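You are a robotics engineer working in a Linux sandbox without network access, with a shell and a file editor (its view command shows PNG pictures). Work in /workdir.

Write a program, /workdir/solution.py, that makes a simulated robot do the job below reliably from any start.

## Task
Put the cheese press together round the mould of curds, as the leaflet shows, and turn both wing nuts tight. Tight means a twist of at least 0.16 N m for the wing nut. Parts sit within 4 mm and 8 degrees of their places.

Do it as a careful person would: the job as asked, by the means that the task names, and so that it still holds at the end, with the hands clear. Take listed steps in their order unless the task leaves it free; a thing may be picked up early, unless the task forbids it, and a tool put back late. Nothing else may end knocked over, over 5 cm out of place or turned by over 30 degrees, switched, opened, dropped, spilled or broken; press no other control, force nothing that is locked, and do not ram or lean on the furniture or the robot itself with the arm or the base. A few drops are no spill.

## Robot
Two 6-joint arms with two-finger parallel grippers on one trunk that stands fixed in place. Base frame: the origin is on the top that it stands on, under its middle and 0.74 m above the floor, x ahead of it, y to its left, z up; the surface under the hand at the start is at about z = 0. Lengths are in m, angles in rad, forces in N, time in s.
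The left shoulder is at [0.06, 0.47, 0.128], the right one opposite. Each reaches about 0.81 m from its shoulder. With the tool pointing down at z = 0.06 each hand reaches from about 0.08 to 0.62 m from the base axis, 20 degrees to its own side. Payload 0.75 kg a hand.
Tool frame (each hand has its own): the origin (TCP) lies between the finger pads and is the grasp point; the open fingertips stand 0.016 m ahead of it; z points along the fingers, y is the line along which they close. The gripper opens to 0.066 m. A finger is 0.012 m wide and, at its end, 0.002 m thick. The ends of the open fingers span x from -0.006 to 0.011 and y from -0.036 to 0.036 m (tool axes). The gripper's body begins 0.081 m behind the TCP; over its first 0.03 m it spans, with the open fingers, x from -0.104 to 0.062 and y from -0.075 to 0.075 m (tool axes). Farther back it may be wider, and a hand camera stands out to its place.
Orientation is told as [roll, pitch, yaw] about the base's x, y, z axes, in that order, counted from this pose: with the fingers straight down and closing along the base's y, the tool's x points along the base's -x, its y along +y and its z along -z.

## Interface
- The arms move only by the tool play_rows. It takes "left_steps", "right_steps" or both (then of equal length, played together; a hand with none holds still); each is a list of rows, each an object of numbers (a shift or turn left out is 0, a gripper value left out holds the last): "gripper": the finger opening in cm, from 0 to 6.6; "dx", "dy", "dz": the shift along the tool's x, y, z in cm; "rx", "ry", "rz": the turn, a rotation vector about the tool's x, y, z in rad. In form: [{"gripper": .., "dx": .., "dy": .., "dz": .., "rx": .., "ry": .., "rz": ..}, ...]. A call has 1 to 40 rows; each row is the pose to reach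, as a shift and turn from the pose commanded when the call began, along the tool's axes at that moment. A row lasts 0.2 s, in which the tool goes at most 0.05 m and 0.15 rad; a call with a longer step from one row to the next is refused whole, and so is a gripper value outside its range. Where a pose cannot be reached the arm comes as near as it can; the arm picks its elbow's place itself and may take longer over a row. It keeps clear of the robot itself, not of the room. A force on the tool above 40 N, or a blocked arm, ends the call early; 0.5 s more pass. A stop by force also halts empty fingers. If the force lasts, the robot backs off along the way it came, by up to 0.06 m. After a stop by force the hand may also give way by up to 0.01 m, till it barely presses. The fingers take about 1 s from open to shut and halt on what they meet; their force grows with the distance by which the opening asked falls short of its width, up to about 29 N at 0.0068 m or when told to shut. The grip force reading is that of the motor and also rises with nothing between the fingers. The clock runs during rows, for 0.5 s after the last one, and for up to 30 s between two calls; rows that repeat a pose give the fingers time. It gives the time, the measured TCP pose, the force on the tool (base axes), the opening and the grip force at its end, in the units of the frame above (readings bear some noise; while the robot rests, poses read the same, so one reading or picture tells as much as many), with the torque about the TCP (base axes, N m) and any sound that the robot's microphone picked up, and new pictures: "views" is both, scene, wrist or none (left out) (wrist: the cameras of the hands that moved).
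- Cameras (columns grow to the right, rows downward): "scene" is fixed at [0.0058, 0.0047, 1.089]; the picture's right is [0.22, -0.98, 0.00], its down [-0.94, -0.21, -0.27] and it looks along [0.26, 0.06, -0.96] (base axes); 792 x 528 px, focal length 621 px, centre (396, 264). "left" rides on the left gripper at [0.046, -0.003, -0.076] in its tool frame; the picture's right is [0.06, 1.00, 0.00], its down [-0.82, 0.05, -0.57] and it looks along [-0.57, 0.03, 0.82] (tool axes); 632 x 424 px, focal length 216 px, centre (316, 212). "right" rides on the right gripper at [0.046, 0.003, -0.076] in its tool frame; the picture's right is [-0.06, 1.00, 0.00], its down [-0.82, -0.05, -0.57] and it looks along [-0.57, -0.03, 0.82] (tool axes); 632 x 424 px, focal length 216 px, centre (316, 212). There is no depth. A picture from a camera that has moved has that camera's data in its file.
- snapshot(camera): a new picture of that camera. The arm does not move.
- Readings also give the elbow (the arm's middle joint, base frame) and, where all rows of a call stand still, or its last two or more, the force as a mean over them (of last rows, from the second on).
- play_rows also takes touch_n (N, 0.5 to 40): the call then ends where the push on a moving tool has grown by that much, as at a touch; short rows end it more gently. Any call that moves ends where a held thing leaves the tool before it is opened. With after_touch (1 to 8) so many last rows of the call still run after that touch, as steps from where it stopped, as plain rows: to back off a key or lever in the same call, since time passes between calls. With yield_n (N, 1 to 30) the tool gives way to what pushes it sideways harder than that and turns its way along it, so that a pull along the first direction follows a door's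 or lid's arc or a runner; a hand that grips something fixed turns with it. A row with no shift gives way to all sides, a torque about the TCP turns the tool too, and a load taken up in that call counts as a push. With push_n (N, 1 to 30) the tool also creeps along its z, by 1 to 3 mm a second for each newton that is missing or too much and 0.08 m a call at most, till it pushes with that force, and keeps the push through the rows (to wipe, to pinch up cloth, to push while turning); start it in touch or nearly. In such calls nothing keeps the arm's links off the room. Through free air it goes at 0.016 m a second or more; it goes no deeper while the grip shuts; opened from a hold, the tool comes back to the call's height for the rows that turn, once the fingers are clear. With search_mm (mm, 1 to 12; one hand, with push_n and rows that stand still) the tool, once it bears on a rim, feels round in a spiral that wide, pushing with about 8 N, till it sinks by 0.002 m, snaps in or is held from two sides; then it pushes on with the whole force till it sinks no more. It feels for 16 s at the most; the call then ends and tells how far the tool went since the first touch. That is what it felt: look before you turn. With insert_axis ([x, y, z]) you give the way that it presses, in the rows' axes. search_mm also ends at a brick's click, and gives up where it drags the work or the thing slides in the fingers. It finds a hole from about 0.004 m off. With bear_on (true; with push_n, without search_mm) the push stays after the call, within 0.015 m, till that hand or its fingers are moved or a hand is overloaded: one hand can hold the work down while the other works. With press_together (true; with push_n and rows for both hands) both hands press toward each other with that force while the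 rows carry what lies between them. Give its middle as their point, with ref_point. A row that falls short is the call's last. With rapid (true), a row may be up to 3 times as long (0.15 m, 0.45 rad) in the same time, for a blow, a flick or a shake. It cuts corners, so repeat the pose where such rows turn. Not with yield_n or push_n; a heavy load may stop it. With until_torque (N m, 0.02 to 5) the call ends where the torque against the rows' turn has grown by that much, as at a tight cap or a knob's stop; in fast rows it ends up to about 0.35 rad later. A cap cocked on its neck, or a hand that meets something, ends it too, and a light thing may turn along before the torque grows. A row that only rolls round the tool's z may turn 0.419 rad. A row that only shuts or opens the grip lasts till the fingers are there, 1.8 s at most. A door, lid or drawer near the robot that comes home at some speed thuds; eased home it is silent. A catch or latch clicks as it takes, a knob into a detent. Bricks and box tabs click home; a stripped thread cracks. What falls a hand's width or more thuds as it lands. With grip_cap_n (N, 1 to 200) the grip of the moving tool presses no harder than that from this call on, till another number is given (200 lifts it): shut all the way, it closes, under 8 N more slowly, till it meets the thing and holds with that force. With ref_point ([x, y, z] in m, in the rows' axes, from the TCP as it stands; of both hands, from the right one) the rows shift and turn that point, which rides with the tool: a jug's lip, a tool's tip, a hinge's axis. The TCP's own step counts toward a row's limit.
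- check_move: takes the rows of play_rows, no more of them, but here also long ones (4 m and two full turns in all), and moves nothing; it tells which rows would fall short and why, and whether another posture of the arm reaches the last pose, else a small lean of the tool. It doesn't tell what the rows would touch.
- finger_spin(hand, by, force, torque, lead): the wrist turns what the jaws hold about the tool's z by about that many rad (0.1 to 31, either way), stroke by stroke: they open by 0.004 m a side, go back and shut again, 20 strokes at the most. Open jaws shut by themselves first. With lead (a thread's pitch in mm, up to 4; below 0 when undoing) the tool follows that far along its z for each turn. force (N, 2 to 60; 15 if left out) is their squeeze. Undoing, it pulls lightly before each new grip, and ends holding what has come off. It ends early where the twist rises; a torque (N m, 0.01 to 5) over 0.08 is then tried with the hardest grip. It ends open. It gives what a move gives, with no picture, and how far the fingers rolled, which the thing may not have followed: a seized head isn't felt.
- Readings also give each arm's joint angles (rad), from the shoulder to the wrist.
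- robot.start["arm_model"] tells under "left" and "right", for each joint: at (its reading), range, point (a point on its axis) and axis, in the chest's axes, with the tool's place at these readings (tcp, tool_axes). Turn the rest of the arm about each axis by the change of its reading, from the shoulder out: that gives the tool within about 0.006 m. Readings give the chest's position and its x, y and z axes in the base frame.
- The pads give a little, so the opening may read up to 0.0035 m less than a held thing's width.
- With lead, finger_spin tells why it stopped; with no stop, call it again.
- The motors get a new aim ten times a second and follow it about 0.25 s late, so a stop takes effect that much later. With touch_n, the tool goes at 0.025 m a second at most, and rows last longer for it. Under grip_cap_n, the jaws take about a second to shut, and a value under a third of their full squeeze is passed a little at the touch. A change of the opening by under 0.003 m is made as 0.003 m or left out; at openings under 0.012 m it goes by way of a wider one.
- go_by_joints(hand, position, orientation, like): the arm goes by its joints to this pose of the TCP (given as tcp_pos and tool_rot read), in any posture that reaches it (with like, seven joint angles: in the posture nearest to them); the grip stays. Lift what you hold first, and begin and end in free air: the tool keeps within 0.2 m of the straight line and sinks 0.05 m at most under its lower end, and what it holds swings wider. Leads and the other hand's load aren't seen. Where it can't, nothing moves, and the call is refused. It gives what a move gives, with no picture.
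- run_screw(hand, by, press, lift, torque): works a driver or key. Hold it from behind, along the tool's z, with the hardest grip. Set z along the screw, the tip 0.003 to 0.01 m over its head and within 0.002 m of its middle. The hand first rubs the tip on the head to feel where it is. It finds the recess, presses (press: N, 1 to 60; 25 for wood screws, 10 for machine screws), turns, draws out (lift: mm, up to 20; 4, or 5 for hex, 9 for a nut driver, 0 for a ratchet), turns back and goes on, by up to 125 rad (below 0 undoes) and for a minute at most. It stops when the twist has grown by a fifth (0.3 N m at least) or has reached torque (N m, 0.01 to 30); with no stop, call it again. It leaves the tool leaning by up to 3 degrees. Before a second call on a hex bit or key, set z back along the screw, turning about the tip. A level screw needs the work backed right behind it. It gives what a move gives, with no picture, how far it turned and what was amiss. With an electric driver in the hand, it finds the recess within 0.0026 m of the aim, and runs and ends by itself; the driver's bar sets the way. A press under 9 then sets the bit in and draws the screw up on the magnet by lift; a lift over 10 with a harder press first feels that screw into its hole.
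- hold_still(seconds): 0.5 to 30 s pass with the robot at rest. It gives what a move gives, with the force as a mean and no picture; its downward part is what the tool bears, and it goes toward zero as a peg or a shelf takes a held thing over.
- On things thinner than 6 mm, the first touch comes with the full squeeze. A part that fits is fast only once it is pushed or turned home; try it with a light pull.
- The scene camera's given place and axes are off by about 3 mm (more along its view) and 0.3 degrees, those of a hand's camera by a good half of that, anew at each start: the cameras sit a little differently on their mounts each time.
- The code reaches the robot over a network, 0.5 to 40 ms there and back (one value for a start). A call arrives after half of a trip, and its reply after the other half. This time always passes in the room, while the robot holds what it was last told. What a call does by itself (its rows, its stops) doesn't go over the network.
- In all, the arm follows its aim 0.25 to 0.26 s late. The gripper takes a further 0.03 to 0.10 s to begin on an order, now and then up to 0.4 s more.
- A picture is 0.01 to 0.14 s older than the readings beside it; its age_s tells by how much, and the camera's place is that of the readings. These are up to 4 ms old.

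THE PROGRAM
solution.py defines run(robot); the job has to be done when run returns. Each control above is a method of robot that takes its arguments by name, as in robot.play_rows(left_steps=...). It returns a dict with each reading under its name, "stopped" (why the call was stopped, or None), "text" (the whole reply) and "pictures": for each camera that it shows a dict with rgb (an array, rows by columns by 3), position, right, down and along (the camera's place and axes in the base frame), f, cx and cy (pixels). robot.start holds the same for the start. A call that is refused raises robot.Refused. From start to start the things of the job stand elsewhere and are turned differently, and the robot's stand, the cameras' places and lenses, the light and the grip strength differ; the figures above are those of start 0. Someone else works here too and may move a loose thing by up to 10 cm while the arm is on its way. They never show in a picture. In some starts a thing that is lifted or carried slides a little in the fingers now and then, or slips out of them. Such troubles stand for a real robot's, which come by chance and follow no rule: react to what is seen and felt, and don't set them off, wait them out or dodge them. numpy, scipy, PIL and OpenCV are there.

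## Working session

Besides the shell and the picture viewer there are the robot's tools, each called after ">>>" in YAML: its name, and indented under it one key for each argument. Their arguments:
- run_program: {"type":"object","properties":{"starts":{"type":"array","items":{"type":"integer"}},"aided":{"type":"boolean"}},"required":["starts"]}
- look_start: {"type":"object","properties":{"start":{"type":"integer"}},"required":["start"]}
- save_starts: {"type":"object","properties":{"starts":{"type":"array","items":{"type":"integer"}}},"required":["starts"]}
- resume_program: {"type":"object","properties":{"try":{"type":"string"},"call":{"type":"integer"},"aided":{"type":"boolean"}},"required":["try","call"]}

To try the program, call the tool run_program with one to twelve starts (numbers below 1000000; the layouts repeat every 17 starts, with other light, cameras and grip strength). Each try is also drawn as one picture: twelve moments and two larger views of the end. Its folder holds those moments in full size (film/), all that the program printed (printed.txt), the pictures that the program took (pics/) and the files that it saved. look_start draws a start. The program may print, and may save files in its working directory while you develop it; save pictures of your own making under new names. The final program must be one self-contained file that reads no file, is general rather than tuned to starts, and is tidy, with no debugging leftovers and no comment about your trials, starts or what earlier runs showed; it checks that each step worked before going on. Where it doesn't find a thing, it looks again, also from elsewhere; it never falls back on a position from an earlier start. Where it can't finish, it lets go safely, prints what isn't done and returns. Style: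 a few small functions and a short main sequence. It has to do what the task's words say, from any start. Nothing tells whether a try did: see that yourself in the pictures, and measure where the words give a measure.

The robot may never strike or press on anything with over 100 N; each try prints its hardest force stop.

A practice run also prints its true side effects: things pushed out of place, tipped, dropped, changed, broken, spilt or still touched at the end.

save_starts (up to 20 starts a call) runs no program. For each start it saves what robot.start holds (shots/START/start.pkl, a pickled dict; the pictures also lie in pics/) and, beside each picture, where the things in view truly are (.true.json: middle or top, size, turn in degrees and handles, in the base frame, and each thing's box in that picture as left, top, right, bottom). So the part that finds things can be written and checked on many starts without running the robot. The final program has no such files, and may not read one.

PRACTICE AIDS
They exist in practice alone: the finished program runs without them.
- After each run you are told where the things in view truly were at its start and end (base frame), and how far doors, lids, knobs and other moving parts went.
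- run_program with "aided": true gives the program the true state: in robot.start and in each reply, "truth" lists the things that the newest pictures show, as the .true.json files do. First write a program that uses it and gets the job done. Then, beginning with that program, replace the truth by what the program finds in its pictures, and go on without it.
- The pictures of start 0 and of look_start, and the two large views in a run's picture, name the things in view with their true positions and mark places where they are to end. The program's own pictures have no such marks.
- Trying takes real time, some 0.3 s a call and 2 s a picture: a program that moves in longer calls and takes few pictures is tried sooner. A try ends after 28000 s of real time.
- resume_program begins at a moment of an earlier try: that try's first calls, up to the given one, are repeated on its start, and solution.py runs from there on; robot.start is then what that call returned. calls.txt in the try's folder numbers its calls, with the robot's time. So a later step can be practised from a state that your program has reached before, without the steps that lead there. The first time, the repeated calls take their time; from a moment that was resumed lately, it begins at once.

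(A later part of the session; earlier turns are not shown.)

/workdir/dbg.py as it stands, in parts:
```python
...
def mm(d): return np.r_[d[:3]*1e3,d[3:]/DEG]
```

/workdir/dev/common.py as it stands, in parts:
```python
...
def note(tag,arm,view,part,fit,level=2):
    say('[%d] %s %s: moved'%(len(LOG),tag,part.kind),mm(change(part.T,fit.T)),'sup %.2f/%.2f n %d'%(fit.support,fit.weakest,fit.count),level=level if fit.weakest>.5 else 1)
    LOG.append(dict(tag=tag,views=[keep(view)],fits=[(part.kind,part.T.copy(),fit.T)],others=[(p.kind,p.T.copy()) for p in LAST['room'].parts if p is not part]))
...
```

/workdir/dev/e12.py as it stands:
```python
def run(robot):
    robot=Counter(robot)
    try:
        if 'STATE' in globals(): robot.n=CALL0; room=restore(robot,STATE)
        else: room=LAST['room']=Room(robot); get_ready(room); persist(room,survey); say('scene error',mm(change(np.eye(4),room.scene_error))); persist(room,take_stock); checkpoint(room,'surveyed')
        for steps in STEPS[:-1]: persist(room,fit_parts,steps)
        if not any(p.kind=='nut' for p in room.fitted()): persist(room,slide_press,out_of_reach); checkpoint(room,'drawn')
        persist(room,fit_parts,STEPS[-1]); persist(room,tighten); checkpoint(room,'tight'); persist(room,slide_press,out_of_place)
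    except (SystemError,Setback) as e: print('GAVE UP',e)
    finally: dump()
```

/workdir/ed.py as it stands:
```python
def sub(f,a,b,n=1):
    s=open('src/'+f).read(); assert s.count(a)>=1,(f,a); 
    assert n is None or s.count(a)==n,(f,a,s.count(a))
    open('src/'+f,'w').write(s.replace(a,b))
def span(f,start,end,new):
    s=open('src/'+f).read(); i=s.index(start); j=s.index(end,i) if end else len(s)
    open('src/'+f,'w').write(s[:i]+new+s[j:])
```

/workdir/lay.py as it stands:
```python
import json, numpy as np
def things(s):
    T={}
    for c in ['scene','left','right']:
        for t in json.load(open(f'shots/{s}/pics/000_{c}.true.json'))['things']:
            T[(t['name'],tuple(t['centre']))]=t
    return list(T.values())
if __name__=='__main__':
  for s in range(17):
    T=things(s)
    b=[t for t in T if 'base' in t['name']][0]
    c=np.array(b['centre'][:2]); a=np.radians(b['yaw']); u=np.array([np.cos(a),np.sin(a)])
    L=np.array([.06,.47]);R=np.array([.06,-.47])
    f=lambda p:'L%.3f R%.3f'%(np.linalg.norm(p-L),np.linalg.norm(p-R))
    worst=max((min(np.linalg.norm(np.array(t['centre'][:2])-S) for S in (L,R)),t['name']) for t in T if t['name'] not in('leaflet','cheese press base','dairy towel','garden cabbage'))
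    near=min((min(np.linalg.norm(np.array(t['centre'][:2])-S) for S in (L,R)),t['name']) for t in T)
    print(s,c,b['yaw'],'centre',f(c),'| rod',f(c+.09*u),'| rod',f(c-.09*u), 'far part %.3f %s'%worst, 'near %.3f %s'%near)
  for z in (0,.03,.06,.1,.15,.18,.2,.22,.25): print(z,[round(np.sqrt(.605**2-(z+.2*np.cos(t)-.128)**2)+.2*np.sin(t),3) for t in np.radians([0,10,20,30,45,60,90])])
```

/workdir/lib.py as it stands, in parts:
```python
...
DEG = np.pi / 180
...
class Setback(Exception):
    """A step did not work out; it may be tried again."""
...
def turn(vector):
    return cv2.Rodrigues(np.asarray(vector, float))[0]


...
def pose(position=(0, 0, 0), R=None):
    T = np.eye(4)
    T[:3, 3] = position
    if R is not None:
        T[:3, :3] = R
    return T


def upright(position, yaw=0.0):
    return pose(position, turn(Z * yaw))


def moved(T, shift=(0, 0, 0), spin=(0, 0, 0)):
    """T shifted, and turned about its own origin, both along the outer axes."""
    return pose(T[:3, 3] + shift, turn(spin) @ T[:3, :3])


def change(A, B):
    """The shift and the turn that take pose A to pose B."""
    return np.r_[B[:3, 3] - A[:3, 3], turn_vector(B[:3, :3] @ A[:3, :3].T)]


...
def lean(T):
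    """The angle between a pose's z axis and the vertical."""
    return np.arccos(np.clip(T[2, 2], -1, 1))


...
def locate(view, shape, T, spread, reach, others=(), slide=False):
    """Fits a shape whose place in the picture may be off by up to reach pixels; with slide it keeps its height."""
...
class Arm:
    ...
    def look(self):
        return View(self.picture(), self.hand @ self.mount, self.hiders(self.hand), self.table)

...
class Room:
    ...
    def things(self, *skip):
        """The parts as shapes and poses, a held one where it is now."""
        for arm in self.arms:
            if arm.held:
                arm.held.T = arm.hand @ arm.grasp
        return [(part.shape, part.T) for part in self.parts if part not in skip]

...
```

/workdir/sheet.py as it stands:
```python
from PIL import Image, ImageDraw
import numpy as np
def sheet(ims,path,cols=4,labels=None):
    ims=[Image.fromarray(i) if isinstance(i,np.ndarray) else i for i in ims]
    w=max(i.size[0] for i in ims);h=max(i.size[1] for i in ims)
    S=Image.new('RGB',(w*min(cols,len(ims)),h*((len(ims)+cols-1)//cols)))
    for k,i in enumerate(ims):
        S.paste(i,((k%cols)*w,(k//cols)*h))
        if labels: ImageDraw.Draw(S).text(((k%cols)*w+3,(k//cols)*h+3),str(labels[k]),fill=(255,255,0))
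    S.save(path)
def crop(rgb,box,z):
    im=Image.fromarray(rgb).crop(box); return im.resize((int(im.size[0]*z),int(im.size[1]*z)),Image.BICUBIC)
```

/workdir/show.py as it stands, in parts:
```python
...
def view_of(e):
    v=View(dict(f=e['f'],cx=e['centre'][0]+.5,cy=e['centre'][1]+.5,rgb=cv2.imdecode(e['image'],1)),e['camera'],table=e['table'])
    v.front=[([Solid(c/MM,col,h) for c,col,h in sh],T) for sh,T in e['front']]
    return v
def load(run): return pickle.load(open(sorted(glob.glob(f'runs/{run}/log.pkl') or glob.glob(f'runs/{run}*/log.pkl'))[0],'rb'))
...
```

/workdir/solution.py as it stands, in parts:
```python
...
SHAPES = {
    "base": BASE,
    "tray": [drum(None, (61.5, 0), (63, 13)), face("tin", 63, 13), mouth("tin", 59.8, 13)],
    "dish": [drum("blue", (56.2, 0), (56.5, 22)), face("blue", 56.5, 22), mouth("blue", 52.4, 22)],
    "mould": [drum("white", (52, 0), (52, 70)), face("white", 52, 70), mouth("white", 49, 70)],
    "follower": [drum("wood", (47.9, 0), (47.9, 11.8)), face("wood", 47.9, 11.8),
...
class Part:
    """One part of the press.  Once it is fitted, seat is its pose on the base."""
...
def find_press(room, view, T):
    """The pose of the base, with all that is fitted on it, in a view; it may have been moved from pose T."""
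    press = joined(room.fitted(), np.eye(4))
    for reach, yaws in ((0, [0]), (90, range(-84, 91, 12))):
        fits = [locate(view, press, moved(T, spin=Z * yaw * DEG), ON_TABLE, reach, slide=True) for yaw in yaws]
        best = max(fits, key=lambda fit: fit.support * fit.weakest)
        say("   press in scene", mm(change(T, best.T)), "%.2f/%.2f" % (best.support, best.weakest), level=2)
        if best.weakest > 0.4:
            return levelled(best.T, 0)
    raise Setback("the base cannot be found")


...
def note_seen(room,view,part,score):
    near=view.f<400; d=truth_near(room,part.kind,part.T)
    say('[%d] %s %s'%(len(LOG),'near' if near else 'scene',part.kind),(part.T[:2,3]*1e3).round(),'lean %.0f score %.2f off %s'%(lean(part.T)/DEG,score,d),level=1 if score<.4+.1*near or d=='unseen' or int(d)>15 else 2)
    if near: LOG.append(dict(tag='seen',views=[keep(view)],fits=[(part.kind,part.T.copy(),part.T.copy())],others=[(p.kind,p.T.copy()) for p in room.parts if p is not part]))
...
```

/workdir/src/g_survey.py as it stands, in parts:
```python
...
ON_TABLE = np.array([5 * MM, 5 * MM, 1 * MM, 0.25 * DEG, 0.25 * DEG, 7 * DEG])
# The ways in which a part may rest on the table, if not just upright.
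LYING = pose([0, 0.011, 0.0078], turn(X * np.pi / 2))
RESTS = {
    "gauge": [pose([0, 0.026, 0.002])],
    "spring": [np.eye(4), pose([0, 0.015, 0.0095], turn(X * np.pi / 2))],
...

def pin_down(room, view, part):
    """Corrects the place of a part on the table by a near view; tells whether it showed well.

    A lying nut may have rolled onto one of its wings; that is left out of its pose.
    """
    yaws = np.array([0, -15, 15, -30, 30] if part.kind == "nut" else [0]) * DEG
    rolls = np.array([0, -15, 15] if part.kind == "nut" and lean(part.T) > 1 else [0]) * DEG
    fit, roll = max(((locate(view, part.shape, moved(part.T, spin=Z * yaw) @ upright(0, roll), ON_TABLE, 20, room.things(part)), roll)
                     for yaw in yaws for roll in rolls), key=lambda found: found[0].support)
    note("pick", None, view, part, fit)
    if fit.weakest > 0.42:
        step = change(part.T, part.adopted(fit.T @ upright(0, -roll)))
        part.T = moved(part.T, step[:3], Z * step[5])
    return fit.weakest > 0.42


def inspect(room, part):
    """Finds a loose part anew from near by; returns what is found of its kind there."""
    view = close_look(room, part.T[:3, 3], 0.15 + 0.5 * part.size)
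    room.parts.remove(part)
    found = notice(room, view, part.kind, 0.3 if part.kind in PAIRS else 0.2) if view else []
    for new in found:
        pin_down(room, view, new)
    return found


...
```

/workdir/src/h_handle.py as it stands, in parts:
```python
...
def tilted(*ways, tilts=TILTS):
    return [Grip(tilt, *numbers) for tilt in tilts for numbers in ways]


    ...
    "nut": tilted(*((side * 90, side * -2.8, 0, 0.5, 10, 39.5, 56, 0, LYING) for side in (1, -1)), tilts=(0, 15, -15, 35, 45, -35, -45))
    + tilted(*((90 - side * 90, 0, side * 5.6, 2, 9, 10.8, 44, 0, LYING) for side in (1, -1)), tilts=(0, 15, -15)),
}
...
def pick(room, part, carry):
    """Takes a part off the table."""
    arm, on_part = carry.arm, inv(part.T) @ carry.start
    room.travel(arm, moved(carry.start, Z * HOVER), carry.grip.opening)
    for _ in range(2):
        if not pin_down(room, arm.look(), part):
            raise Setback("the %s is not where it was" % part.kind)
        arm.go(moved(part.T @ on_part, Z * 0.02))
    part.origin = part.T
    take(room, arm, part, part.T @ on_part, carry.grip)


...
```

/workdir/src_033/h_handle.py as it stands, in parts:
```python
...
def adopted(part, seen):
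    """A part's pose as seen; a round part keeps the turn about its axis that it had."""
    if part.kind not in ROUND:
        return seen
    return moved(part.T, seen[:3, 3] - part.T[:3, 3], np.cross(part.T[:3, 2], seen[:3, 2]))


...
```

```bash
cd /workdir && cat > e1.py <<'E'
from ed import *
sub('g_survey.py','''LYING = pose([0, 0.011, 0.0078], turn(X * np.pi / 2))
''','''LYING = pose([0, 0.011, 0.0078], turn(X * np.pi / 2))
TIPPED = pose(R=turn(X * 29 * DEG)) @ LYING
''')
span('g_survey.py','def pin_down(','def inspect(','''def near_poses(part):
    """The poses that are easily taken for a loose part's, each with a roll about its axis.

    A lying nut may have tipped onto both of its wings, or rolled onto one.
    """
    poses = [(part.T, 0)]
    if part.kind == "nut" and lean(part.T) > 45 * DEG:
        spot = part.T @ inv(LYING if lean(part.T) < 105 * DEG else TIPPED)
        poses = [(spot @ LYING, roll * DEG) for roll in (0, -15, 15)] + [(spot @ TIPPED, 0)]
    yaws = (0, -15, 15, -30, 30) if part.kind == "nut" else (0,)
    return [(moved(T, spin=Z * yaw * DEG), roll) for T, roll in poses for yaw in yaws]


def pin_down(room, view, part):
    """Corrects the place of a part on the table by a near view; tells whether it showed well."""
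    others = room.things(part)
    fits = [(locate(view, part.shape, T @ upright(0, roll), ON_TABLE, 20, others, slide=True), T, roll) for T, roll in near_poses(part)]
    fit, T, roll = max(fits, key=lambda found: found[0].support - 0.04 * (lean(found[1]) > 105 * DEG))
    note("pick", None, view, part, fit)
    if fit.weakest > 0.42:
        step = change(T, part.adopted(fit.T @ upright(0, -roll)))
        part.T = moved(T, step[:3] * [1, 1, 0], Z * step[5])
    return fit.weakest > 0.42


''')
sub('h_handle.py','''    + tilted(*((90 - side * 90, 0, side * 5.6, 2, 9, 10.8, 44, 0, LYING) for side in (1, -1)), tilts=(0, 15, -15)),''',
'''    + tilted(*((side * 90, side * -9, 0, 0.5, 8, 39.5, 56, 0, TIPPED) for side in (1, -1)), tilts=(0, 15, -15))
    + tilted(*((90 - side * 90, 0, side * 5.6, 2, 9, 10.8, 44, 0, LYING) for side in (1, -1)), tilts=(0, 15, -15)),''')
E
python e1.py && ./build.sh dev/common.py dev/e12.py && cat show.py && cat an55.py | head -40
```

```text
from dbg import *
import sys
def view_of(e):
    v=View(dict(f=e['f'],cx=e['centre'][0]+.5,cy=e['centre'][1]+.5,rgb=cv2.imdecode(e['image'],1)),e['camera'],table=e['table'])
    v.front=[([Solid(c/MM,col,h) for c,col,h in sh],T) for sh,T in e['front']]
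    return v
def load(run): return pickle.load(open(sorted(glob.glob(f'runs/{run}/log.pkl') or glob.glob(f'runs/{run}*/log.pkl'))[0],'rb'))
def draw(v,things,others,z=1,box=None):
    box=box or (0,0,*v.size); im=np.array(crop(v.image.astype(np.uint8),box,z))
    for i,(s,T) in enumerate(things):
        col=(255,0,255) if i==len(things)-1 else [(255,255,0),(0,255,255),(255,128,0)][i%3]
        for u in Outline(v,s,T,others+things[:i]+things[i+1:]).pixels:
            x,y=np.round((u+.5-box[:2])*z-.5).astype(int); cv2.circle(im,(int(x),int(y)),1 if z>1.5 else 0,col,-1)
    return im
def grid(ims,cols,name='v/s.png'):
    h=max(i.shape[0] for i in ims); w=max(i.shape[1] for i in ims)
    ims=[cv2.copyMakeBorder(i,0,h-i.shape[0],0,w-i.shape[1],cv2.BORDER_CONSTANT) for i in ims]
    while len(ims)%cols: ims.append(0*ims[0])
    cv2.imwrite(name,np.vstack([np.hstack(ims[i:i+cols]) for i in range(0,len(ims),cols)])[...,::-1])
if __name__=='__main__':
    # show.py run cols 12 13z80 ...   (zN: crop of N px half-size round the last fit)
    L=load(sys.argv[1]); ims=[]
    for a in sys.argv[3:]:
        i,_,half=a.partition('z'); i,_,only=i.partition('.'); e=L[int(i)]
        for j,ve in enumerate(e['views']):
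            if only and str(j) not in only: continue
            v=view_of(ve); things=[(SHAPES[k],T) for k,G,T in e['fits']]; oth=[(SHAPES[k],T) for k,T in e['others']]
            if half:
                h=int(half); c=v.project(apply(things[-1][1],np.vstack([s.corners for s in things[-1][0]]).mean(0)))[0].clip(h,v.size-h).astype(int)
                im=draw(v,things,oth,210/h,(c[0]-h,c[1]-h,c[0]+h,c[1]+h))
            else: im=draw(v,things,oth)
            cv2.putText(im,'%s.%d %s'%(i,j,e['fits'][-1][0]),(4,16),0,.55,(255,255,0),2); ims.append(im)
    grid(ims,int(sys.argv[2]))
from show import *
from solution import mm
L=load('033_start16'); ims=[]
for i in (86,87,100,101,102,103):
    e=L[i]; k,G,T=e['fits'][0]; v=view_of(e['views'][0]); oth=[(SHAPES[q],P) for q,P in e['others']]
    G=G.copy(); G[2,3]=.0078; res=[]
    for pitch in (0,10,20,30):
      for roll in (-30,-15,0,15,30):
        piv=pose([0,-.0077,.0108]); P=G@piv@pose(R=turn(X*pitch*DEG))@inv(piv)@upright(0,roll*DEG)
        f=max((locate(v,SHAPES[k],moved(P,spin=Z*y*DEG),ON_TABLE,20,oth,slide=True) for y in (0,-15,15)),key=lambda f:f.support); res.append((f.support,pitch,roll,f))
    res.sort(key=lambda r:-r[0]); print(i,[('%.2f'%r[0],r[1],r[2]) for r in res[:4]], res[0][3].T[:3,3]*1e3)
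    f=res[0][3]; c=v.project(apply(f.T,[0,0,.011]))[0].astype(int).clip(50,370); h=50
    ims.append(draw(v,[(SHAPES[k],f.T)],[],3,(c[0]-h,c[1]-h,c[0]+h,c[1]+h)))
grid(ims,6)
```

```bash
cd /workdir && cat dbg.py && ls runs | tail -20 && cat > an56.py <<'E'
from show import *
import solution
from solution import mm
class R:
    def __init__(s,o): s.o=o
    def things(s,*a): return s.o
res=[]
solution.note=lambda tag,a,v,p,f,**k: res.append(f)
for run in sorted(glob.glob('runs/03[23]_start*')):
    try: L=pickle.load(open(run+'/log.pkl','rb'))
    except Exception: continue
    for i,e in enumerate(L):
        if e['tag'] in('pick','seen') and e['fits'][0][0]=='nut' and lean(e['fits'][0][1])>1:
            k,G,T=e['fits'][0]; v=view_of(e['views'][0]); oth=[(SHAPES[q],P) for q,P in e['others']]
            G=G.copy(); G[2,3]=.0078
            p=solution.Part('nut',G); ok=solution.pin_down(R(oth),v,p)
            print(run[5:],i,e['tag'],ok,'%.2f/%.2f'%(res[-1].support,res[-1].weakest),'lean %.0f'%(lean(p.T)/DEG),mm(change(G,p.T)).round(0))
E
python an56.py 2>&1 | tail -60
```

```text
from lib import *
from sheet import *
import pickle, glob
np.set_printoptions(precision=2,suppress=True,linewidth=200)
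def overlay(view,items,z=3,box=None,pad=12,others=()):
    rgb=view.image.astype(np.uint8)
    P=[Outline(view,s,T,others).pixels for s,T in items]
    if box is None:
        A=np.vstack(P+[np.zeros((0,2))]); 
        if len(A)==0: A=np.array([[200,50],[430,250]])
        lo=np.maximum(A.min(0)-pad,0).astype(int);hi=np.minimum(A.max(0)+pad,view.size).astype(int);box=(*lo,*hi)
    if z>20: z=z/max(box[2]-box[0],box[3]-box[1])
    im=np.array(crop(rgb,box,z))
    for p,col in zip(P,[(255,0,255),(255,255,0),(0,255,255),(255,128,0)]*9):
        for u in p:
            x,y=np.round((u+.5-box[:2])*z-.5).astype(int); cv2.circle(im,(int(x),int(y)),1,col,-1)
    return im
class Fake:
    def __init__(s,start): s.start=start
def shot(s): return pickle.load(open(f'shots/{s}/start.pkl','rb'))
def hull_dist(view,solid,T,px):
    P,d=view.project(apply(T,solid.corners))
    if d.min()<.012: return np.full(len(px),99.)
    H=P[cv2.convexHull(P.astype(np.float32),returnPoints=False).ravel()]; S=np.roll(H,-1,0)-H; N=S[:,::-1]*[1,-1]/(norm(S,axis=1)[:,None]+1e-12)
    N=N[norm(S,axis=1)>1e-3];H=H[norm(S,axis=1)>1e-3]
    return (px@N.T-(H*N).sum(1)).max(1)
def fit_shape(make,g,free,cases,rounds=5,reaches=(6,4,2.5,2),sig=3.,verbose=True):
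    """cases: (view,T0,spread,others)"""
    g=dict(g); Ts=[c[1] for c in cases]
    for it in range(rounds):
        shape=make(g); alt=[make({**g,k:g[k]+.05}) for k in free]; Hs=np.eye(len(free))/sig**2; bs=0; sup=[]
        for i,(v,T0,sp,oth) in enumerate(cases):
            f=Fit(v,shape,T0,sp,oth,reaches); T=Ts[i]=f.T; sup.append(f.support)
            o=Outline(v,shape,T,oth)
            if len(o.points)<6: continue
            off,tr=o.edges(v,3 if it<rounds-2 else 2); px=o.pixels+off[:,None]*o.normals
            idx=np.abs([hull_dist(v,s,T,o.pixels) for s in shape]).argmin(0)
            def res(sh,T):
                r=np.zeros(len(px))
                for j in set(idx): r[idx==j]=hull_dist(v,sh[j],T,px[idx==j])
                return r
            r=res(shape,T); w=np.sqrt(tr/(1+(r/(1 if it<rounds-2 else .5))**2))/.4
            Jx=np.array([(res(shape,moved(T,e[:3],e[3:]))-r)/1e-5 for e in np.eye(6)*1e-5]).T*w[:,None]
            Jg=np.array([(res(a,T)-r)/.05 for a in alt]).T*w[:,None]
            Jx=np.vstack([Jx,np.diag(1/np.array(sp))]);Jg=np.vstack([Jg,np.zeros((6,len(free)))]);r=np.r_[r*w,change(T0,T)/sp]
            Q=Jg-Jx@np.linalg.lstsq(Jx,Jg,rcond=None)[0]; Hs=Hs+Q.T@Q; bs=bs+Q.T@r
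        for k,x in zip(free,-np.linalg.solve(Hs,bs)): g[k]+=x
    if verbose: print({k:round(float(g[k]),2) for k in free},'sd',np.sqrt(np.diag(inv(Hs))),'support',np.percentile(sup,[0,50]))
    return g,Ts
def mm(d): return np.r_[d[:3]*1e3,d[3:]/DEG]
016_start14
018_start14
019_start14
020_start14
021_start14
022_start14
023_start14
024_start14
025_start14
026_start14
027_start5
028_start5
029_start5
030_start5
031_start5
032_start13
033_start1
033_start13
033_start14
033_start16
033_start1 112 seen True 0.95/0.90 lean 119 [ 1. -0.  4. 13. 26.  0.]
033_start1 113 seen True 0.90/0.74 lean 90 [-1. -1. -0. -0. -0. -0.]
033_start1 114 pick True 0.90/0.83 lean 90 [-0.  0.  0.  0. -0.  0.]
033_start1 115 pick True 0.95/0.91 lean 90 [ 0.  0.  0. -0.  0. -0.]
033_start1 119 seen True 1.00/1.00 lean 90 [ 0.  0.  0. -0.  0. -0.]
033_start1 120 seen True 0.95/0.92 lean 89 [-0.  0. -0.  0. -0.  0.]
033_start1 121 pick True 0.95/0.93 lean 90 [ 2.  3.  0.  0.  0. -0.]
033_start1 122 pick True 0.92/0.86 lean 90 [-0. -0.  0.  0. -0. -1.]
033_start13 83 seen True 0.94/0.90 lean 90 [-0. -0. -0. -0.  0.  0.]
033_start13 84 seen True 1.00/1.00 lean 90 [-0. -0.  0.  0. -0.  0.]
033_start13 85 pick True 0.90/0.85 lean 90 [ 0.  1.  0. -0.  0.  0.]
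033_start13 86 pick True 0.93/0.90 lean 90 [-0.  0.  0.  0.  0. -0.]
033_start13 91 seen True 0.88/0.80 lean 90 [-0. -2.  0. -0.  0.  1.]
033_start13 92 pick True 0.90/0.78 lean 90 [-2. -1.  0.  0. -0. -0.]
033_start13 93 pick True 0.87/0.75 lean 90 [-1. -0.  0.  0.  0. -1.]
033_start13 95 seen True 0.96/0.94 lean 90 [-0. -1.  0. -0.  0.  3.]
033_start13 96 pick True 0.90/0.89 lean 90 [-0.  0.  0. -0.  0.  3.]
033_start13 97 pick True 0.86/0.77 lean 90 [-2. -0.  0. -0.  0.  2.]
033_start13 102 seen True 0.93/0.90 lean 90 [-1. -1. -0.  0. -0.  5.]
033_start13 103 pick True 0.80/0.70 lean 90 [-3.  2. -0.  0. -0.  9.]
033_start13 104 pick True 0.79/0.75 lean 90 [ 1. -0. -0. -0.  0. -3.]
033_start13 120 seen True 0.75/0.64 lean 119 [  1.  -4.   4. -22.  19.   2.]
033_start13 130 seen True 0.92/0.73 lean 90 [-1. -1. -0.  0.  0. -1.]
033_start13 133 seen True 0.94/0.86 lean 90 [ -1. -56.   0.   0.  -0. -33.]
033_start13 138 seen True 0.69/0.58 lean 90 [-6.  1.  0. -0. -0. -5.]
033_start16 81 seen True 0.87/0.77 lean 90 [ 0. -0.  0.  0.  0.  0.]
033_start16 82 seen True 0.93/0.88 lean 90 [ 0. -0.  0. -0.  0.  2.]
033_start16 83 pick True 0.93/0.90 lean 90 [0. 4. 0. 0. 0. 0.]
033_start16 84 pick True 0.90/0.80 lean 90 [-0.  1.  0.  0. -0. -3.]
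033_start16 86 seen True 0.83/0.66 lean 90 [-1.  0.  0.  0.  0. -0.]
033_start16 88 seen True 0.98/0.97 lean 90 [-0.  0.  0. -0.  0. -0.]
033_start16 89 pick True 0.99/0.97 lean 90 [ 1.  1.  0. -0.  0.  1.]
033_start16 90 pick True 0.96/0.94 lean 90 [ 0.  0.  0.  0. -0. -0.]
033_start16 97 seen True 0.76/0.61 lean 90 [-11.  -1.  -0.  -0.  -0. -10.]
033_start16 100 seen True 0.94/0.91 lean 119 [  7.   4.   4.  26.  13. -19.]
033_start16 101 seen True 0.93/0.89 lean 119 [ 0. -1.  4. 28.  8.  0.]
033_start16 102 pick True 0.82/0.62 lean 119 [ 2. -3.  4. 28.  8. -1.]
033_start16 103 pick True 0.79/0.61 lean 119 [-2.  1.  4. 28.  6.  7.]
033_start16 105 seen True 0.95/0.94 lean 90 [ 1.  1.  0.  0. -0. -3.]
033_start16 106 pick True 0.88/0.79 lean 90 [ 1.  1.  0.  0.  0. -4.]
033_start16 107 pick True 0.84/0.79 lean 90 [-0.  1.  0.  0.  0. -2.]
```

```bash
cd /workdir && time python t2.py 2>&1 | cut -c1-260
```

```text
0 DRAG l 0.119>-0.001 12cm nut:l0>0/15RELAY nut:l-35>55/8RELAY nut:l0>0/2 nut:r-0>-0/16RELAY nut:l45>-45/9RELAY nut:l0>0/3 DRAG l 0.120>0.008 12cm | 26s
1 DRAG l 0.169>-0.003 18cm nut:r-35>55/8RELAY nut:r-0>0/2 nut:l-35>55/9RELAY nut:r0>0/3 DRAG l 0.180>0.016 17cm | 10s
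2 DRAG l 0.053>-0.002 6cm nut:l35>35/16RELAY nut:r0>0/15RELAY nut:r-35>55/8RELAY nut:r0>0/2 nut:l-35>55/8RELAY nut:l0>0/3 DRAG r 0.060>0.004 6cm | 25s
3 DRAG l 0.074>-0.003 8cm nut:l-35>55/8RELAY nut:l-0>0/2 nut:r-35>55/10RELAY nut:l0>0/3 DRAG l 0.080>0.006 8cm | 10s
4 DRAG r 0.047>-0.002 8cm nut:r0>0/15RELAY nut:l-0>-0/15RELAY nut:l-35>55/8RELAY nut:l0>0/2 nut:r-35>55/8RELAY nut:r-0>0/3 DRAG r 0.080>0.006 8cm | 25s
5 nut:l-35>55/9RELAY nut:l-0>0/2 nut:r-35>55/8RELAY nut:r-0>0/2 | 8s
6 DRAG r 0.131>-0.003 15cm nut:r0>0/16RELAY nut:l-35>55/9RELAY nut:r-0>0/3 nut:r-35>55/8RELAY nut:r0>0/2 DRAG r 0.150>0.010 15cm | 17s
7 DRAG l 0.053>-0.003 6cm nut:l-35>55/9RELAY nut:l-0>0/3 nut:r-35>55/8RELAY nut:r-0>0/3 DRAG l 0.060>0.004 6cm | 9s
8 DRAG r 0.059>-0.001 6cm nut:l-35>55/10RELAY nut:r-0>0/6RELAY nut:r-0>0/2 nut:r-15>-15/16RELAY nut:r-35>55/8RELAY nut:r0>0/3 DRAG r 0.060>0.004 6cm | 28s
9 DRAG r 0.154>-0.003 18cm nut:r0>0/14RELAY nut:r-35>55/8RELAY nut:r0>0/2 nut:l-0>0/15RELAY nut:l-35>55/9RELAY nut:r-0>0/3 DRAG r 0.180>0.013 18cm | 30s
10 DRAG l 0.125>-0.000 13cm nut:l-35>55/9RELAY nut:l0>0/2 nut:r-35>55/9RELAY nut:l-0>0/3 DRAG l 0.130>0.013 12cm | 11s
11 DRAG l 0.142>0.001 15cm nut:l-35>55/10RELAY nut:l-0>0/3 nut:r0>0/15RELAY nut:r-35>55/8RELAY nut:r0>0/3 DRAG l 0.150>0.010 15cm | 17s
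12 DRAG l 0.123>-0.005 13cm nut:r-0>-0/15RELAY nut:l-35>55/8RELAY nut:l0>0/2 nut:r-35>55/9RELAY nut:l0>0/3 DRAG l 0.130>0.009 13cm | 17s
13 nut:l-15>-15/15RELAY nut:l-35>55/8RELAY nut:l-0>0/2 nut:r-35>55/8RELAY nut:r0>0/2 | 16s
14 nut:l-35>55/8RELAY nut:l0>0/2 nut:r0>0/15RELAY nut:r-35>55/8RELAY nut:r-0>0/2 | 16s
15 DRAG l 0.030>0.000 9cm nut:l15>15/15RELAY nut:l-35>55/8RELAY nut:l-0>0/2 nut:r-35>55/9RELAY nut:r-0>0/3 DRAG l 0.090>0.006 9cm | 16s
16 nut:r45>-45/10RELAY nut:r-0>0/2 nut:l-35>55/9RELAY nut:l0>0/3 | 8s
real	2m32.505s
user	4m55.566s
sys	0m0.261s
```

```bash
cd /workdir && python - <<'E'
from lay import things
import numpy as np
for s in range(34):
    print(s,[(np.round(t['centre'],3).tolist(),np.round(t['foot_top_z'],4).tolist(),np.round(t.get('size'),4).tolist()) for t in things(s) if t['name']=='wing nut'][:2] if s<2 else [np.round(np.array(t['foot_top_z'])*1e3).tolist() for t in things(s) if t['name']=='wing nut'],end=' ')
E
python show.py 033_start1 3 112z50 113z50 114z50
```

```text
0 [([0.115, 0.049, 0.008], [0.0, 0.016], [0.04, 0.016, 0.022]), ([0.217, -0.264, 0.008], [0.0, 0.016], [0.04, 0.016, 0.022])] 1 [([0.297, 0.212, 0.008], [0.0, 0.016], [0.04, 0.016, 0.022]), ([0.364, -0.391, 0.008], [0.0, 0.016], [0.04, 0.016, 0.022])] 2 [[0.0, 16.0], [0.0, 16.0]] 3 [[0.0, 16.0], [0.0, 16.0]] 4 [[0.0, 16.0], [0.0, 16.0]] 5 [[0.0, 16.0], [0.0, 16.0]] 6 [[0.0, 16.0], [0.0, 16.0]] 7 [[0.0, 16.0], [0.0, 16.0]] 8 [[0.0, 16.0], [0.0, 16.0]] 9 [[0.0, 16.0], [0.0, 16.0]] 10 [[0.0, 16.0], [0.0, 16.0]] 11 [[0.0, 16.0], [0.0, 16.0]] 12 [[0.0, 16.0]] 13 [[0.0, 16.0], [0.0, 16.0]] 14 [[0.0, 16.0], [0.0, 16.0]] 15 [[0.0, 16.0], [0.0, 16.0]] 16 [[0.0, 16.0], [0.0, 16.0]] 17 [[0.0, 16.0], [0.0, 16.0]] 18 [[0.0, 16.0], [0.0, 16.0]] 19 [[0.0, 16.0], [0.0, 16.0]] 20 [[0.0, 16.0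], [0.0, 16.0]] 21 [[0.0, 16.0], [0.0, 16.0]] 22 [[0.0, 16.0], [0.0, 16.0]] 23 [[0.0, 16.0], [0.0, 16.0]] 24 [[0.0, 16.0], [0.0, 16.0]] 25 [[0.0, 16.0], [0.0, 16.0]] 26 [[0.0, 16.0], [0.0, 16.0]] 27 [[0.0, 16.0], [0.0, 16.0]] 28 [[0.0, 16.0], [0.0, 16.0]] 29 [[0.0, 16.0], [0.0, 16.0]] 30 [[0.0, 16.0], [0.0, 16.0]] 31 [[0.0, 16.0], [0.0, 16.0]] 32 [[0.0, 16.0], [0.0, 16.0]] 33 [[0.0, 16.0], [0.0, 16.0]] 
```

View /workdir/v/s.png

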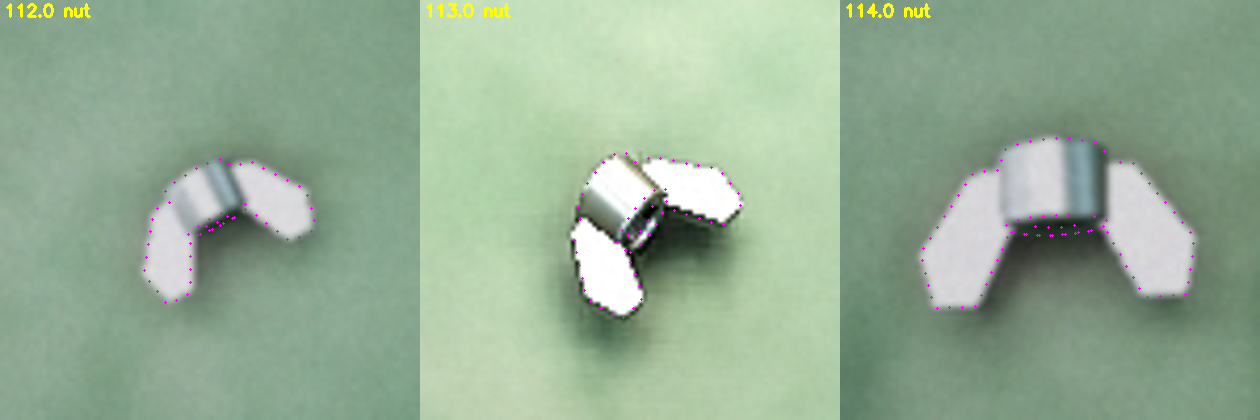

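```bash
cd /workdir && cat > an56.py <<'E'
from show import *
import solution
from solution import mm
out=[]
for run in sorted(glob.glob('runs/03[23]_start*')):
    try: L=pickle.load(open(run+'/log.pkl','rb'))
    except Exception: continue
    for i,e in enumerate(L):
        if e['tag'] in('pick','seen') and e['fits'][0][0]=='nut' and lean(e['fits'][0][1])>1:
            k,G,T=e['fits'][0]; v=view_of(e['views'][0]); oth=[(SHAPES[q],P) for q,P in e['others']]
            G=G.copy(); G[2,3]=.0078
            p=solution.Part('nut',G)
            fs=[(locate(v,p.shape,T@upright(0,r),ON_TABLE,20,oth,slide=True).support,lean(T)>105*DEG) for T,r in solution.near_poses(p)]
            out.append('%s:%d %.2f/%.2f'%(run[14:],i,max(s for s,t in fs if not t),max(s for s,t in fs if t)))
print('  '.join(out))
E
python an56.py
```

```text
1:112 0.86/0.95  1:113 0.90/0.75  1:114 0.90/0.89  1:115 0.95/0.83  1:119 1.00/0.82  1:120 0.95/0.66  1:121 0.95/0.77  1:122 0.92/0.67  13:83 0.94/0.64  13:84 1.00/0.81  13:85 0.90/0.88  13:86 0.93/0.84  13:91 0.88/0.59  13:92 0.90/0.59  13:93 0.87/0.55  13:95 0.96/0.65  13:96 0.90/0.69  13:97 0.86/0.55  13:102 0.93/0.60  13:103 0.80/0.79  13:104 0.79/0.71  13:120 0.67/0.75  13:130 0.92/0.80  13:133 0.94/0.70  13:138 0.69/0.68  16:81 0.87/0.83  16:82 0.93/0.87  16:83 0.93/0.69  16:84 0.90/0.69  16:86 0.83/0.73  16:88 0.98/0.85  16:89 0.99/0.74  16:90 0.96/0.68  16:97 0.76/0.62  16:100 0.67/0.94  16:101 0.76/0.93  16:102 0.63/0.82  16:103 0.60/0.79  16:105 0.95/0.74  16:106 0.88/0.65  16:107 0.84/0.58
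```

```bash
cd /workdir && cat > e1.py <<'E'
from ed import *
sub('g_survey.py','found[0].support - 0.04 * (lean(found[1]) > 105 * DEG))','found[0].support - 0.24 * abs(lean(found[1]) - lean(part.T)))')
sub('h_handle.py','''        if not pin_down(room, arm.look(), part):
            raise Setback("the %s is not where it was" % part.kind)
''','''        if not pin_down(room, arm.look(), part) or abs(lean(part.T @ on_part) - lean(carry.start)) > 10 * DEG:
            raise Setback("the %s does not lie as it did" % part.kind)
''')
E
python e1.py && ./build.sh dev/common.py dev/e12.py && python -c "import solution"
```

```text
(no output)
```

>>> run_program:
  starts: [13,16,1,14]
  aided: true

```text
start 13: the program ran to its end; ended at 3222 s after 1875 calls; force stops 0; side effects: none; picture: runs/034_start13/film.png
truly, at the start (base frame, m): cheese press base middle [0.232, 0.035, 0.1], turned -92.0 degrees; drip tray middle [0.34, 0.264, 0.007], turned -81.0 degrees; draining dish middle [0.325, 0.507, 0.011], turned -119.0 degrees; curd mould middle [0.219, -0.18, 0.035], turned -62.0 degrees; wooden follower middle [0.405, -0.248, 0.015], turned -94.0 degrees; pusher block middle [-0.025, -0.196, 0.017], turned -179.0 degrees; pressure bar middle [0.116, 0.055, 0.01], turned -91.0 degrees; pressure gauge middle [0.305, 0.375, 0.036], turned -90.0 degrees; press spring middle [0.35, 0.065, 0.015], turned 24.0 degrees; brass collar middle [0.073, 0.232, 0.004], turned 52.0 degrees; press spring middle [0.176, -0.297, 0.015], turned 87.0 degrees; brass collar middle [0.373, -0.383, 0.004], turned 128.0 degrees; wing nut middle [0.117, 0.324, 0.008], turned -165.0 degrees; wing nut middle [0.253, -0.334, 0.008], turned 48.0 degrees;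 dairy towel middle [0.58, -0.37, 0.008], turned -82.0 degrees; garden cabbage middle [0.57, -0.83, 0.068], turned -90.0 degrees
truly, at the end (base frame, m): cheese press base middle [0.239, 0.035, 0.1], turned -96.0 degrees; drip tray middle [0.24, 0.034, 0.037], turned -163.0 degrees; draining dish middle [0.239, 0.035, 0.044], turned 71.0 degrees; curd mould middle [0.24, 0.035, 0.073], turned -70.0 degrees; wooden follower middle [0.24, 0.036, 0.101], turned -40.0 degrees; pusher block middle [0.24, 0.036, 0.115], turned 133.0 degrees; pressure bar middle [0.24, 0.035, 0.142], turned -96.0 degrees; pressure gauge middle [0.24, 0.035, 0.166], turned -96.0 degrees; press spring middle [0.249, 0.123, 0.167], turned 80.0 degrees; brass collar middle [0.249, 0.122, 0.186], turned 71.0 degrees; press spring middle [0.23, -0.053, 0.167], turned 113.0 degrees; brass collar middle [0.231, -0.053, 0.186], turned -177.0 degrees; wing nut middle [0.249, 0.122, 0.202], turned 114.0 degrees; wing nut middle [0.23, -0.053, 0.202], turned 69.0 degrees; dairy towel middle [0.58, -0.37, 0.008], turned -82.0 degrees
Setback: the bar does not lie as it did
Setback: the nut is not in the fingers as it should be
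Setback: the nut is not in the fingers as it should be
Setback: the nut is not in the fingers as it should be
Setback: the left arm was stopped in row 1 (left hand): the held thing left the tool; the commanded pose is now the measured one

start 16: the program ran to its end; ended at 3096 s after 1823 calls; force stops 0; side effects: none; picture: runs/034_start16/film.png
truly, at the start (base frame, m): cheese press base middle [0.325, -0.003, 0.1], turned -91.0 degrees; drip tray middle [0.469, 0.219, 0.007], turned -78.0 degrees; draining dish middle [0.259, 0.192, 0.011], turned -96.0 degrees; curd mould middle [0.494, -0.042, 0.035], turned -14.0 degrees; wooden follower middle [0.442, -0.249, 0.015], turned -79.0 degrees; pusher block middle [0.218, -0.293, 0.017], turned 161.0 degrees; pressure bar middle [0.196, -0.007, 0.01], turned 94.0 degrees; pressure gauge middle [0.405, 0.325, 0.036], turned -90.0 degrees; press spring middle [0.135, 0.121, 0.015], turned -107.0 degrees; brass collar middle [0.156, 0.29, 0.004], turned -57.0 degrees; press spring middle [0.075, -0.056, 0.015], turned 171.0 degrees; brass collar middle [0.032, -0.276, 0.004], turned -58.0 degrees; wing nut middle [0.265, 0.324, 0.008], turned 130.0 degrees; wing nut middle [0.11, -0.107, 0.008], turned 115.0 degrees; leaflet middle [0.685, -0.054, 0.133], turned -92.0 degrees
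truly, at the end (base frame, m): cheese press base middle [0.325, -0.002, 0.1], turned -90.0 degrees; drip tray middle [0.326, -0.003, 0.037], turned -125.0 degrees; draining dish middle [0.325, -0.003, 0.044], turned -126.0 degrees; curd mould middle [0.326, -0.002, 0.073], turned -59.0 degrees; wooden follower middle [0.325, -0.003, 0.101], turned -55.0 degrees; pusher block middle [0.325, -0.003, 0.115], turned 178.0 degrees; pressure bar middle [0.326, -0.003, 0.142], turned 90.0 degrees; pressure gauge middle [0.326, -0.003, 0.166], turned -90.0 degrees; press spring middle [0.325, 0.085, 0.167], turned -85.0 degrees; brass collar middle [0.325, 0.086, 0.186], turned -29.0 degrees; press spring middle [0.326, -0.09, 0.167], turned 136.0 degrees; brass collar middle [0.326, -0.09, 0.186], turned 169.0 degrees; wing nut middle [0.325, 0.086, 0.202], turned -39.0 degrees; wing nut middle [0.326, -0.09, 0.202], turned 90.0 degrees
Setback: no way is found to bring the nut to its place
Setback: the nut is not in the fingers as it should be

start 1: the program ran to its end; ended at 2962 s after 1258 calls; force stops 0; side effects: none; picture: runs/034_start1/film.png
truly, at the start (base frame, m): cheese press base middle [0.486, -0.084, 0.1], turned 79.0 degrees; drip tray middle [0.457, 0.138, 0.007], turned 91.0 degrees; draining dish middle [0.276, 0.071, 0.011], turned -29.0 degrees; curd mould middle [0.284, -0.281, 0.035], turned -124.0 degrees; wooden follower middle [0.484, -0.296, 0.015], turned -120.0 degrees; pusher block middle [0.144, -0.302, 0.017], turned -39.0 degrees; pressure bar middle [0.229, -0.139, 0.01], turned -20.0 degrees; pressure gauge middle [0.405, 0.275, 0.036], turned -90.0 degrees; press spring middle [0.573, 0.28, 0.015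], turned 46.0 degrees; brass collar middle [0.212, 0.283, 0.004], turned 25.0 degrees; press spring middle [0.466, -0.459, 0.015], turned -92.0 degrees; brass collar middle [0.276, -0.396, 0.004], turned 17.0 degrees; wing nut middle [0.297, 0.212, 0.008], turned -168.0 degrees; wing nut middle [0.364, -0.391, 0.008], turned 64.0 degrees; leaflet middle [0.694, -0.07, 0.133], turned -90.0 degrees
truly, at the end (base frame, m): cheese press base middle [0.418, -0.189, 0.1], turned 112.0 degrees; drip tray middle [0.417, -0.189, 0.037], turned 52.0 degrees; draining dish middle [0.418, -0.189, 0.044], turned -21.0 degrees; curd mould middle [0.418, -0.188, 0.073], turned -44.0 degrees; wooden follower middle [0.419, -0.187, 0.101], turned -53.0 degrees; pusher block middle [0.419, -0.187, 0.115], turned -43.0 degrees; pressure bar middle [0.418, -0.189, 0.142], turned 112.0 degrees; pressure gauge middle [0.418, -0.188, 0.166], turned -68.0 degrees; press spring middle [0.385, -0.107, 0.167], turned 114.0 degrees; brass collar middle [0.384, -0.107, 0.186], turned 153.0 degrees; press spring middle [0.451, -0.27, 0.167], turned 38.0 degrees; brass collar middle [0.451, -0.27, 0.186], turned 129.0 degrees; wing nut middle [0.242, 0.13, 0.008], turned 90.0 degrees; wing nut middle [0.354, -0.515, 0.007], turned 14.0 degrees; dairy towel middle [0.68, -0.47, 0.008], turned -82.0 degrees
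Setback: the tray does not show where it was put
Setback: the gauge does not lie as it did
Setback: the gauge does not lie as it did
Setback: no way is found to bring the collar to its place
Setback: no way is found to bring the collar to its place
Setback: the nut does not lie as it did
GAVE UP too many setbacks

start 14: the program ran to its end; ended at 3236 s after 1918 calls; force stops 0; side effects: none; picture: runs/034_start14/film.png
truly, at the start (base frame, m): cheese press base middle [0.205, 0.041, 0.1], turned -97.0 degrees; drip tray middle [0.373, 0.204, 0.007], turned -91.0 degrees; draining dish middle [0.202, 0.266, 0.011], turned -88.0 degrees; curd mould middle [0.146, -0.204, 0.035], turned -7.0 degrees; wooden follower middle [0.308, -0.406, 0.015], turned -114.0 degrees; pusher block middle [0.315, -0.169, 0.017], turned -9.0 degrees; pressure bar middle [0.339, -0.002, 0.01], turned -83.0 degrees; pressure gauge middle [0.305, 0.375, 0.036], turned -90.0 degrees; press spring middle [0.061, 0.053, 0.015], turned 67.0 degrees; brass collar middle [-0.001, 0.223, 0.004], turned 152.0 degrees; press spring middle [0.058, -0.172, 0.015], turned -69.0 degrees; brass collar middle [0.006, -0.127, 0.004], turned -168.0 degrees; wing nut middle [0.096, 0.22, 0.008], turned 95.0 degrees; wing nut middle [0.196, -0.367, 0.008], turned -16.0 degrees; leaflet middle [0.593, -0.007, 0.133], turned -90.0 degrees; dairy towel middle [0.58, -0.37, 0.008], turned -82.0 degrees
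truly, at the end (base frame, m): cheese press base middle [0.217, 0.046, 0.1], turned -91.0 degrees; drip tray middle [0.217, 0.046, 0.037], turned -170.0 degrees; draining dish middle [0.217, 0.046, 0.044], turned -103.0 degrees; curd mould middle [0.217, 0.047, 0.073], turned 7.0 degrees; wooden follower middle [0.217, 0.046, 0.101], turned -67.0 degrees; pusher block middle [0.218, 0.047, 0.115], turned 5.0 degrees; pressure bar middle [0.217, 0.046, 0.142], turned -91.0 degrees; pressure gauge middle [0.217, 0.046, 0.166], turned -91.0 degrees; press spring middle [0.218, 0.134, 0.167], turned 97.0 degrees; brass collar middle [0.217, 0.134, 0.186], turned -156.0 degrees; press spring middle [0.216, -0.042, 0.167], turned -88.0 degrees; brass collar middle [0.216, -0.042, 0.186], turned -130.0 degrees; wing nut middle [0.218, 0.134, 0.202], turned -68.0 degrees; wing nut middle [0.215, -0.042, 0.202], turned 38.0 degrees; dairy towel middle [0.58, -0.37, 0.008], turned -82.0 degrees
Setback: the follower does not lie as it did
Setback: the fingers do not get round the nut
Setback: the nut is not in the fingers as it should be
```

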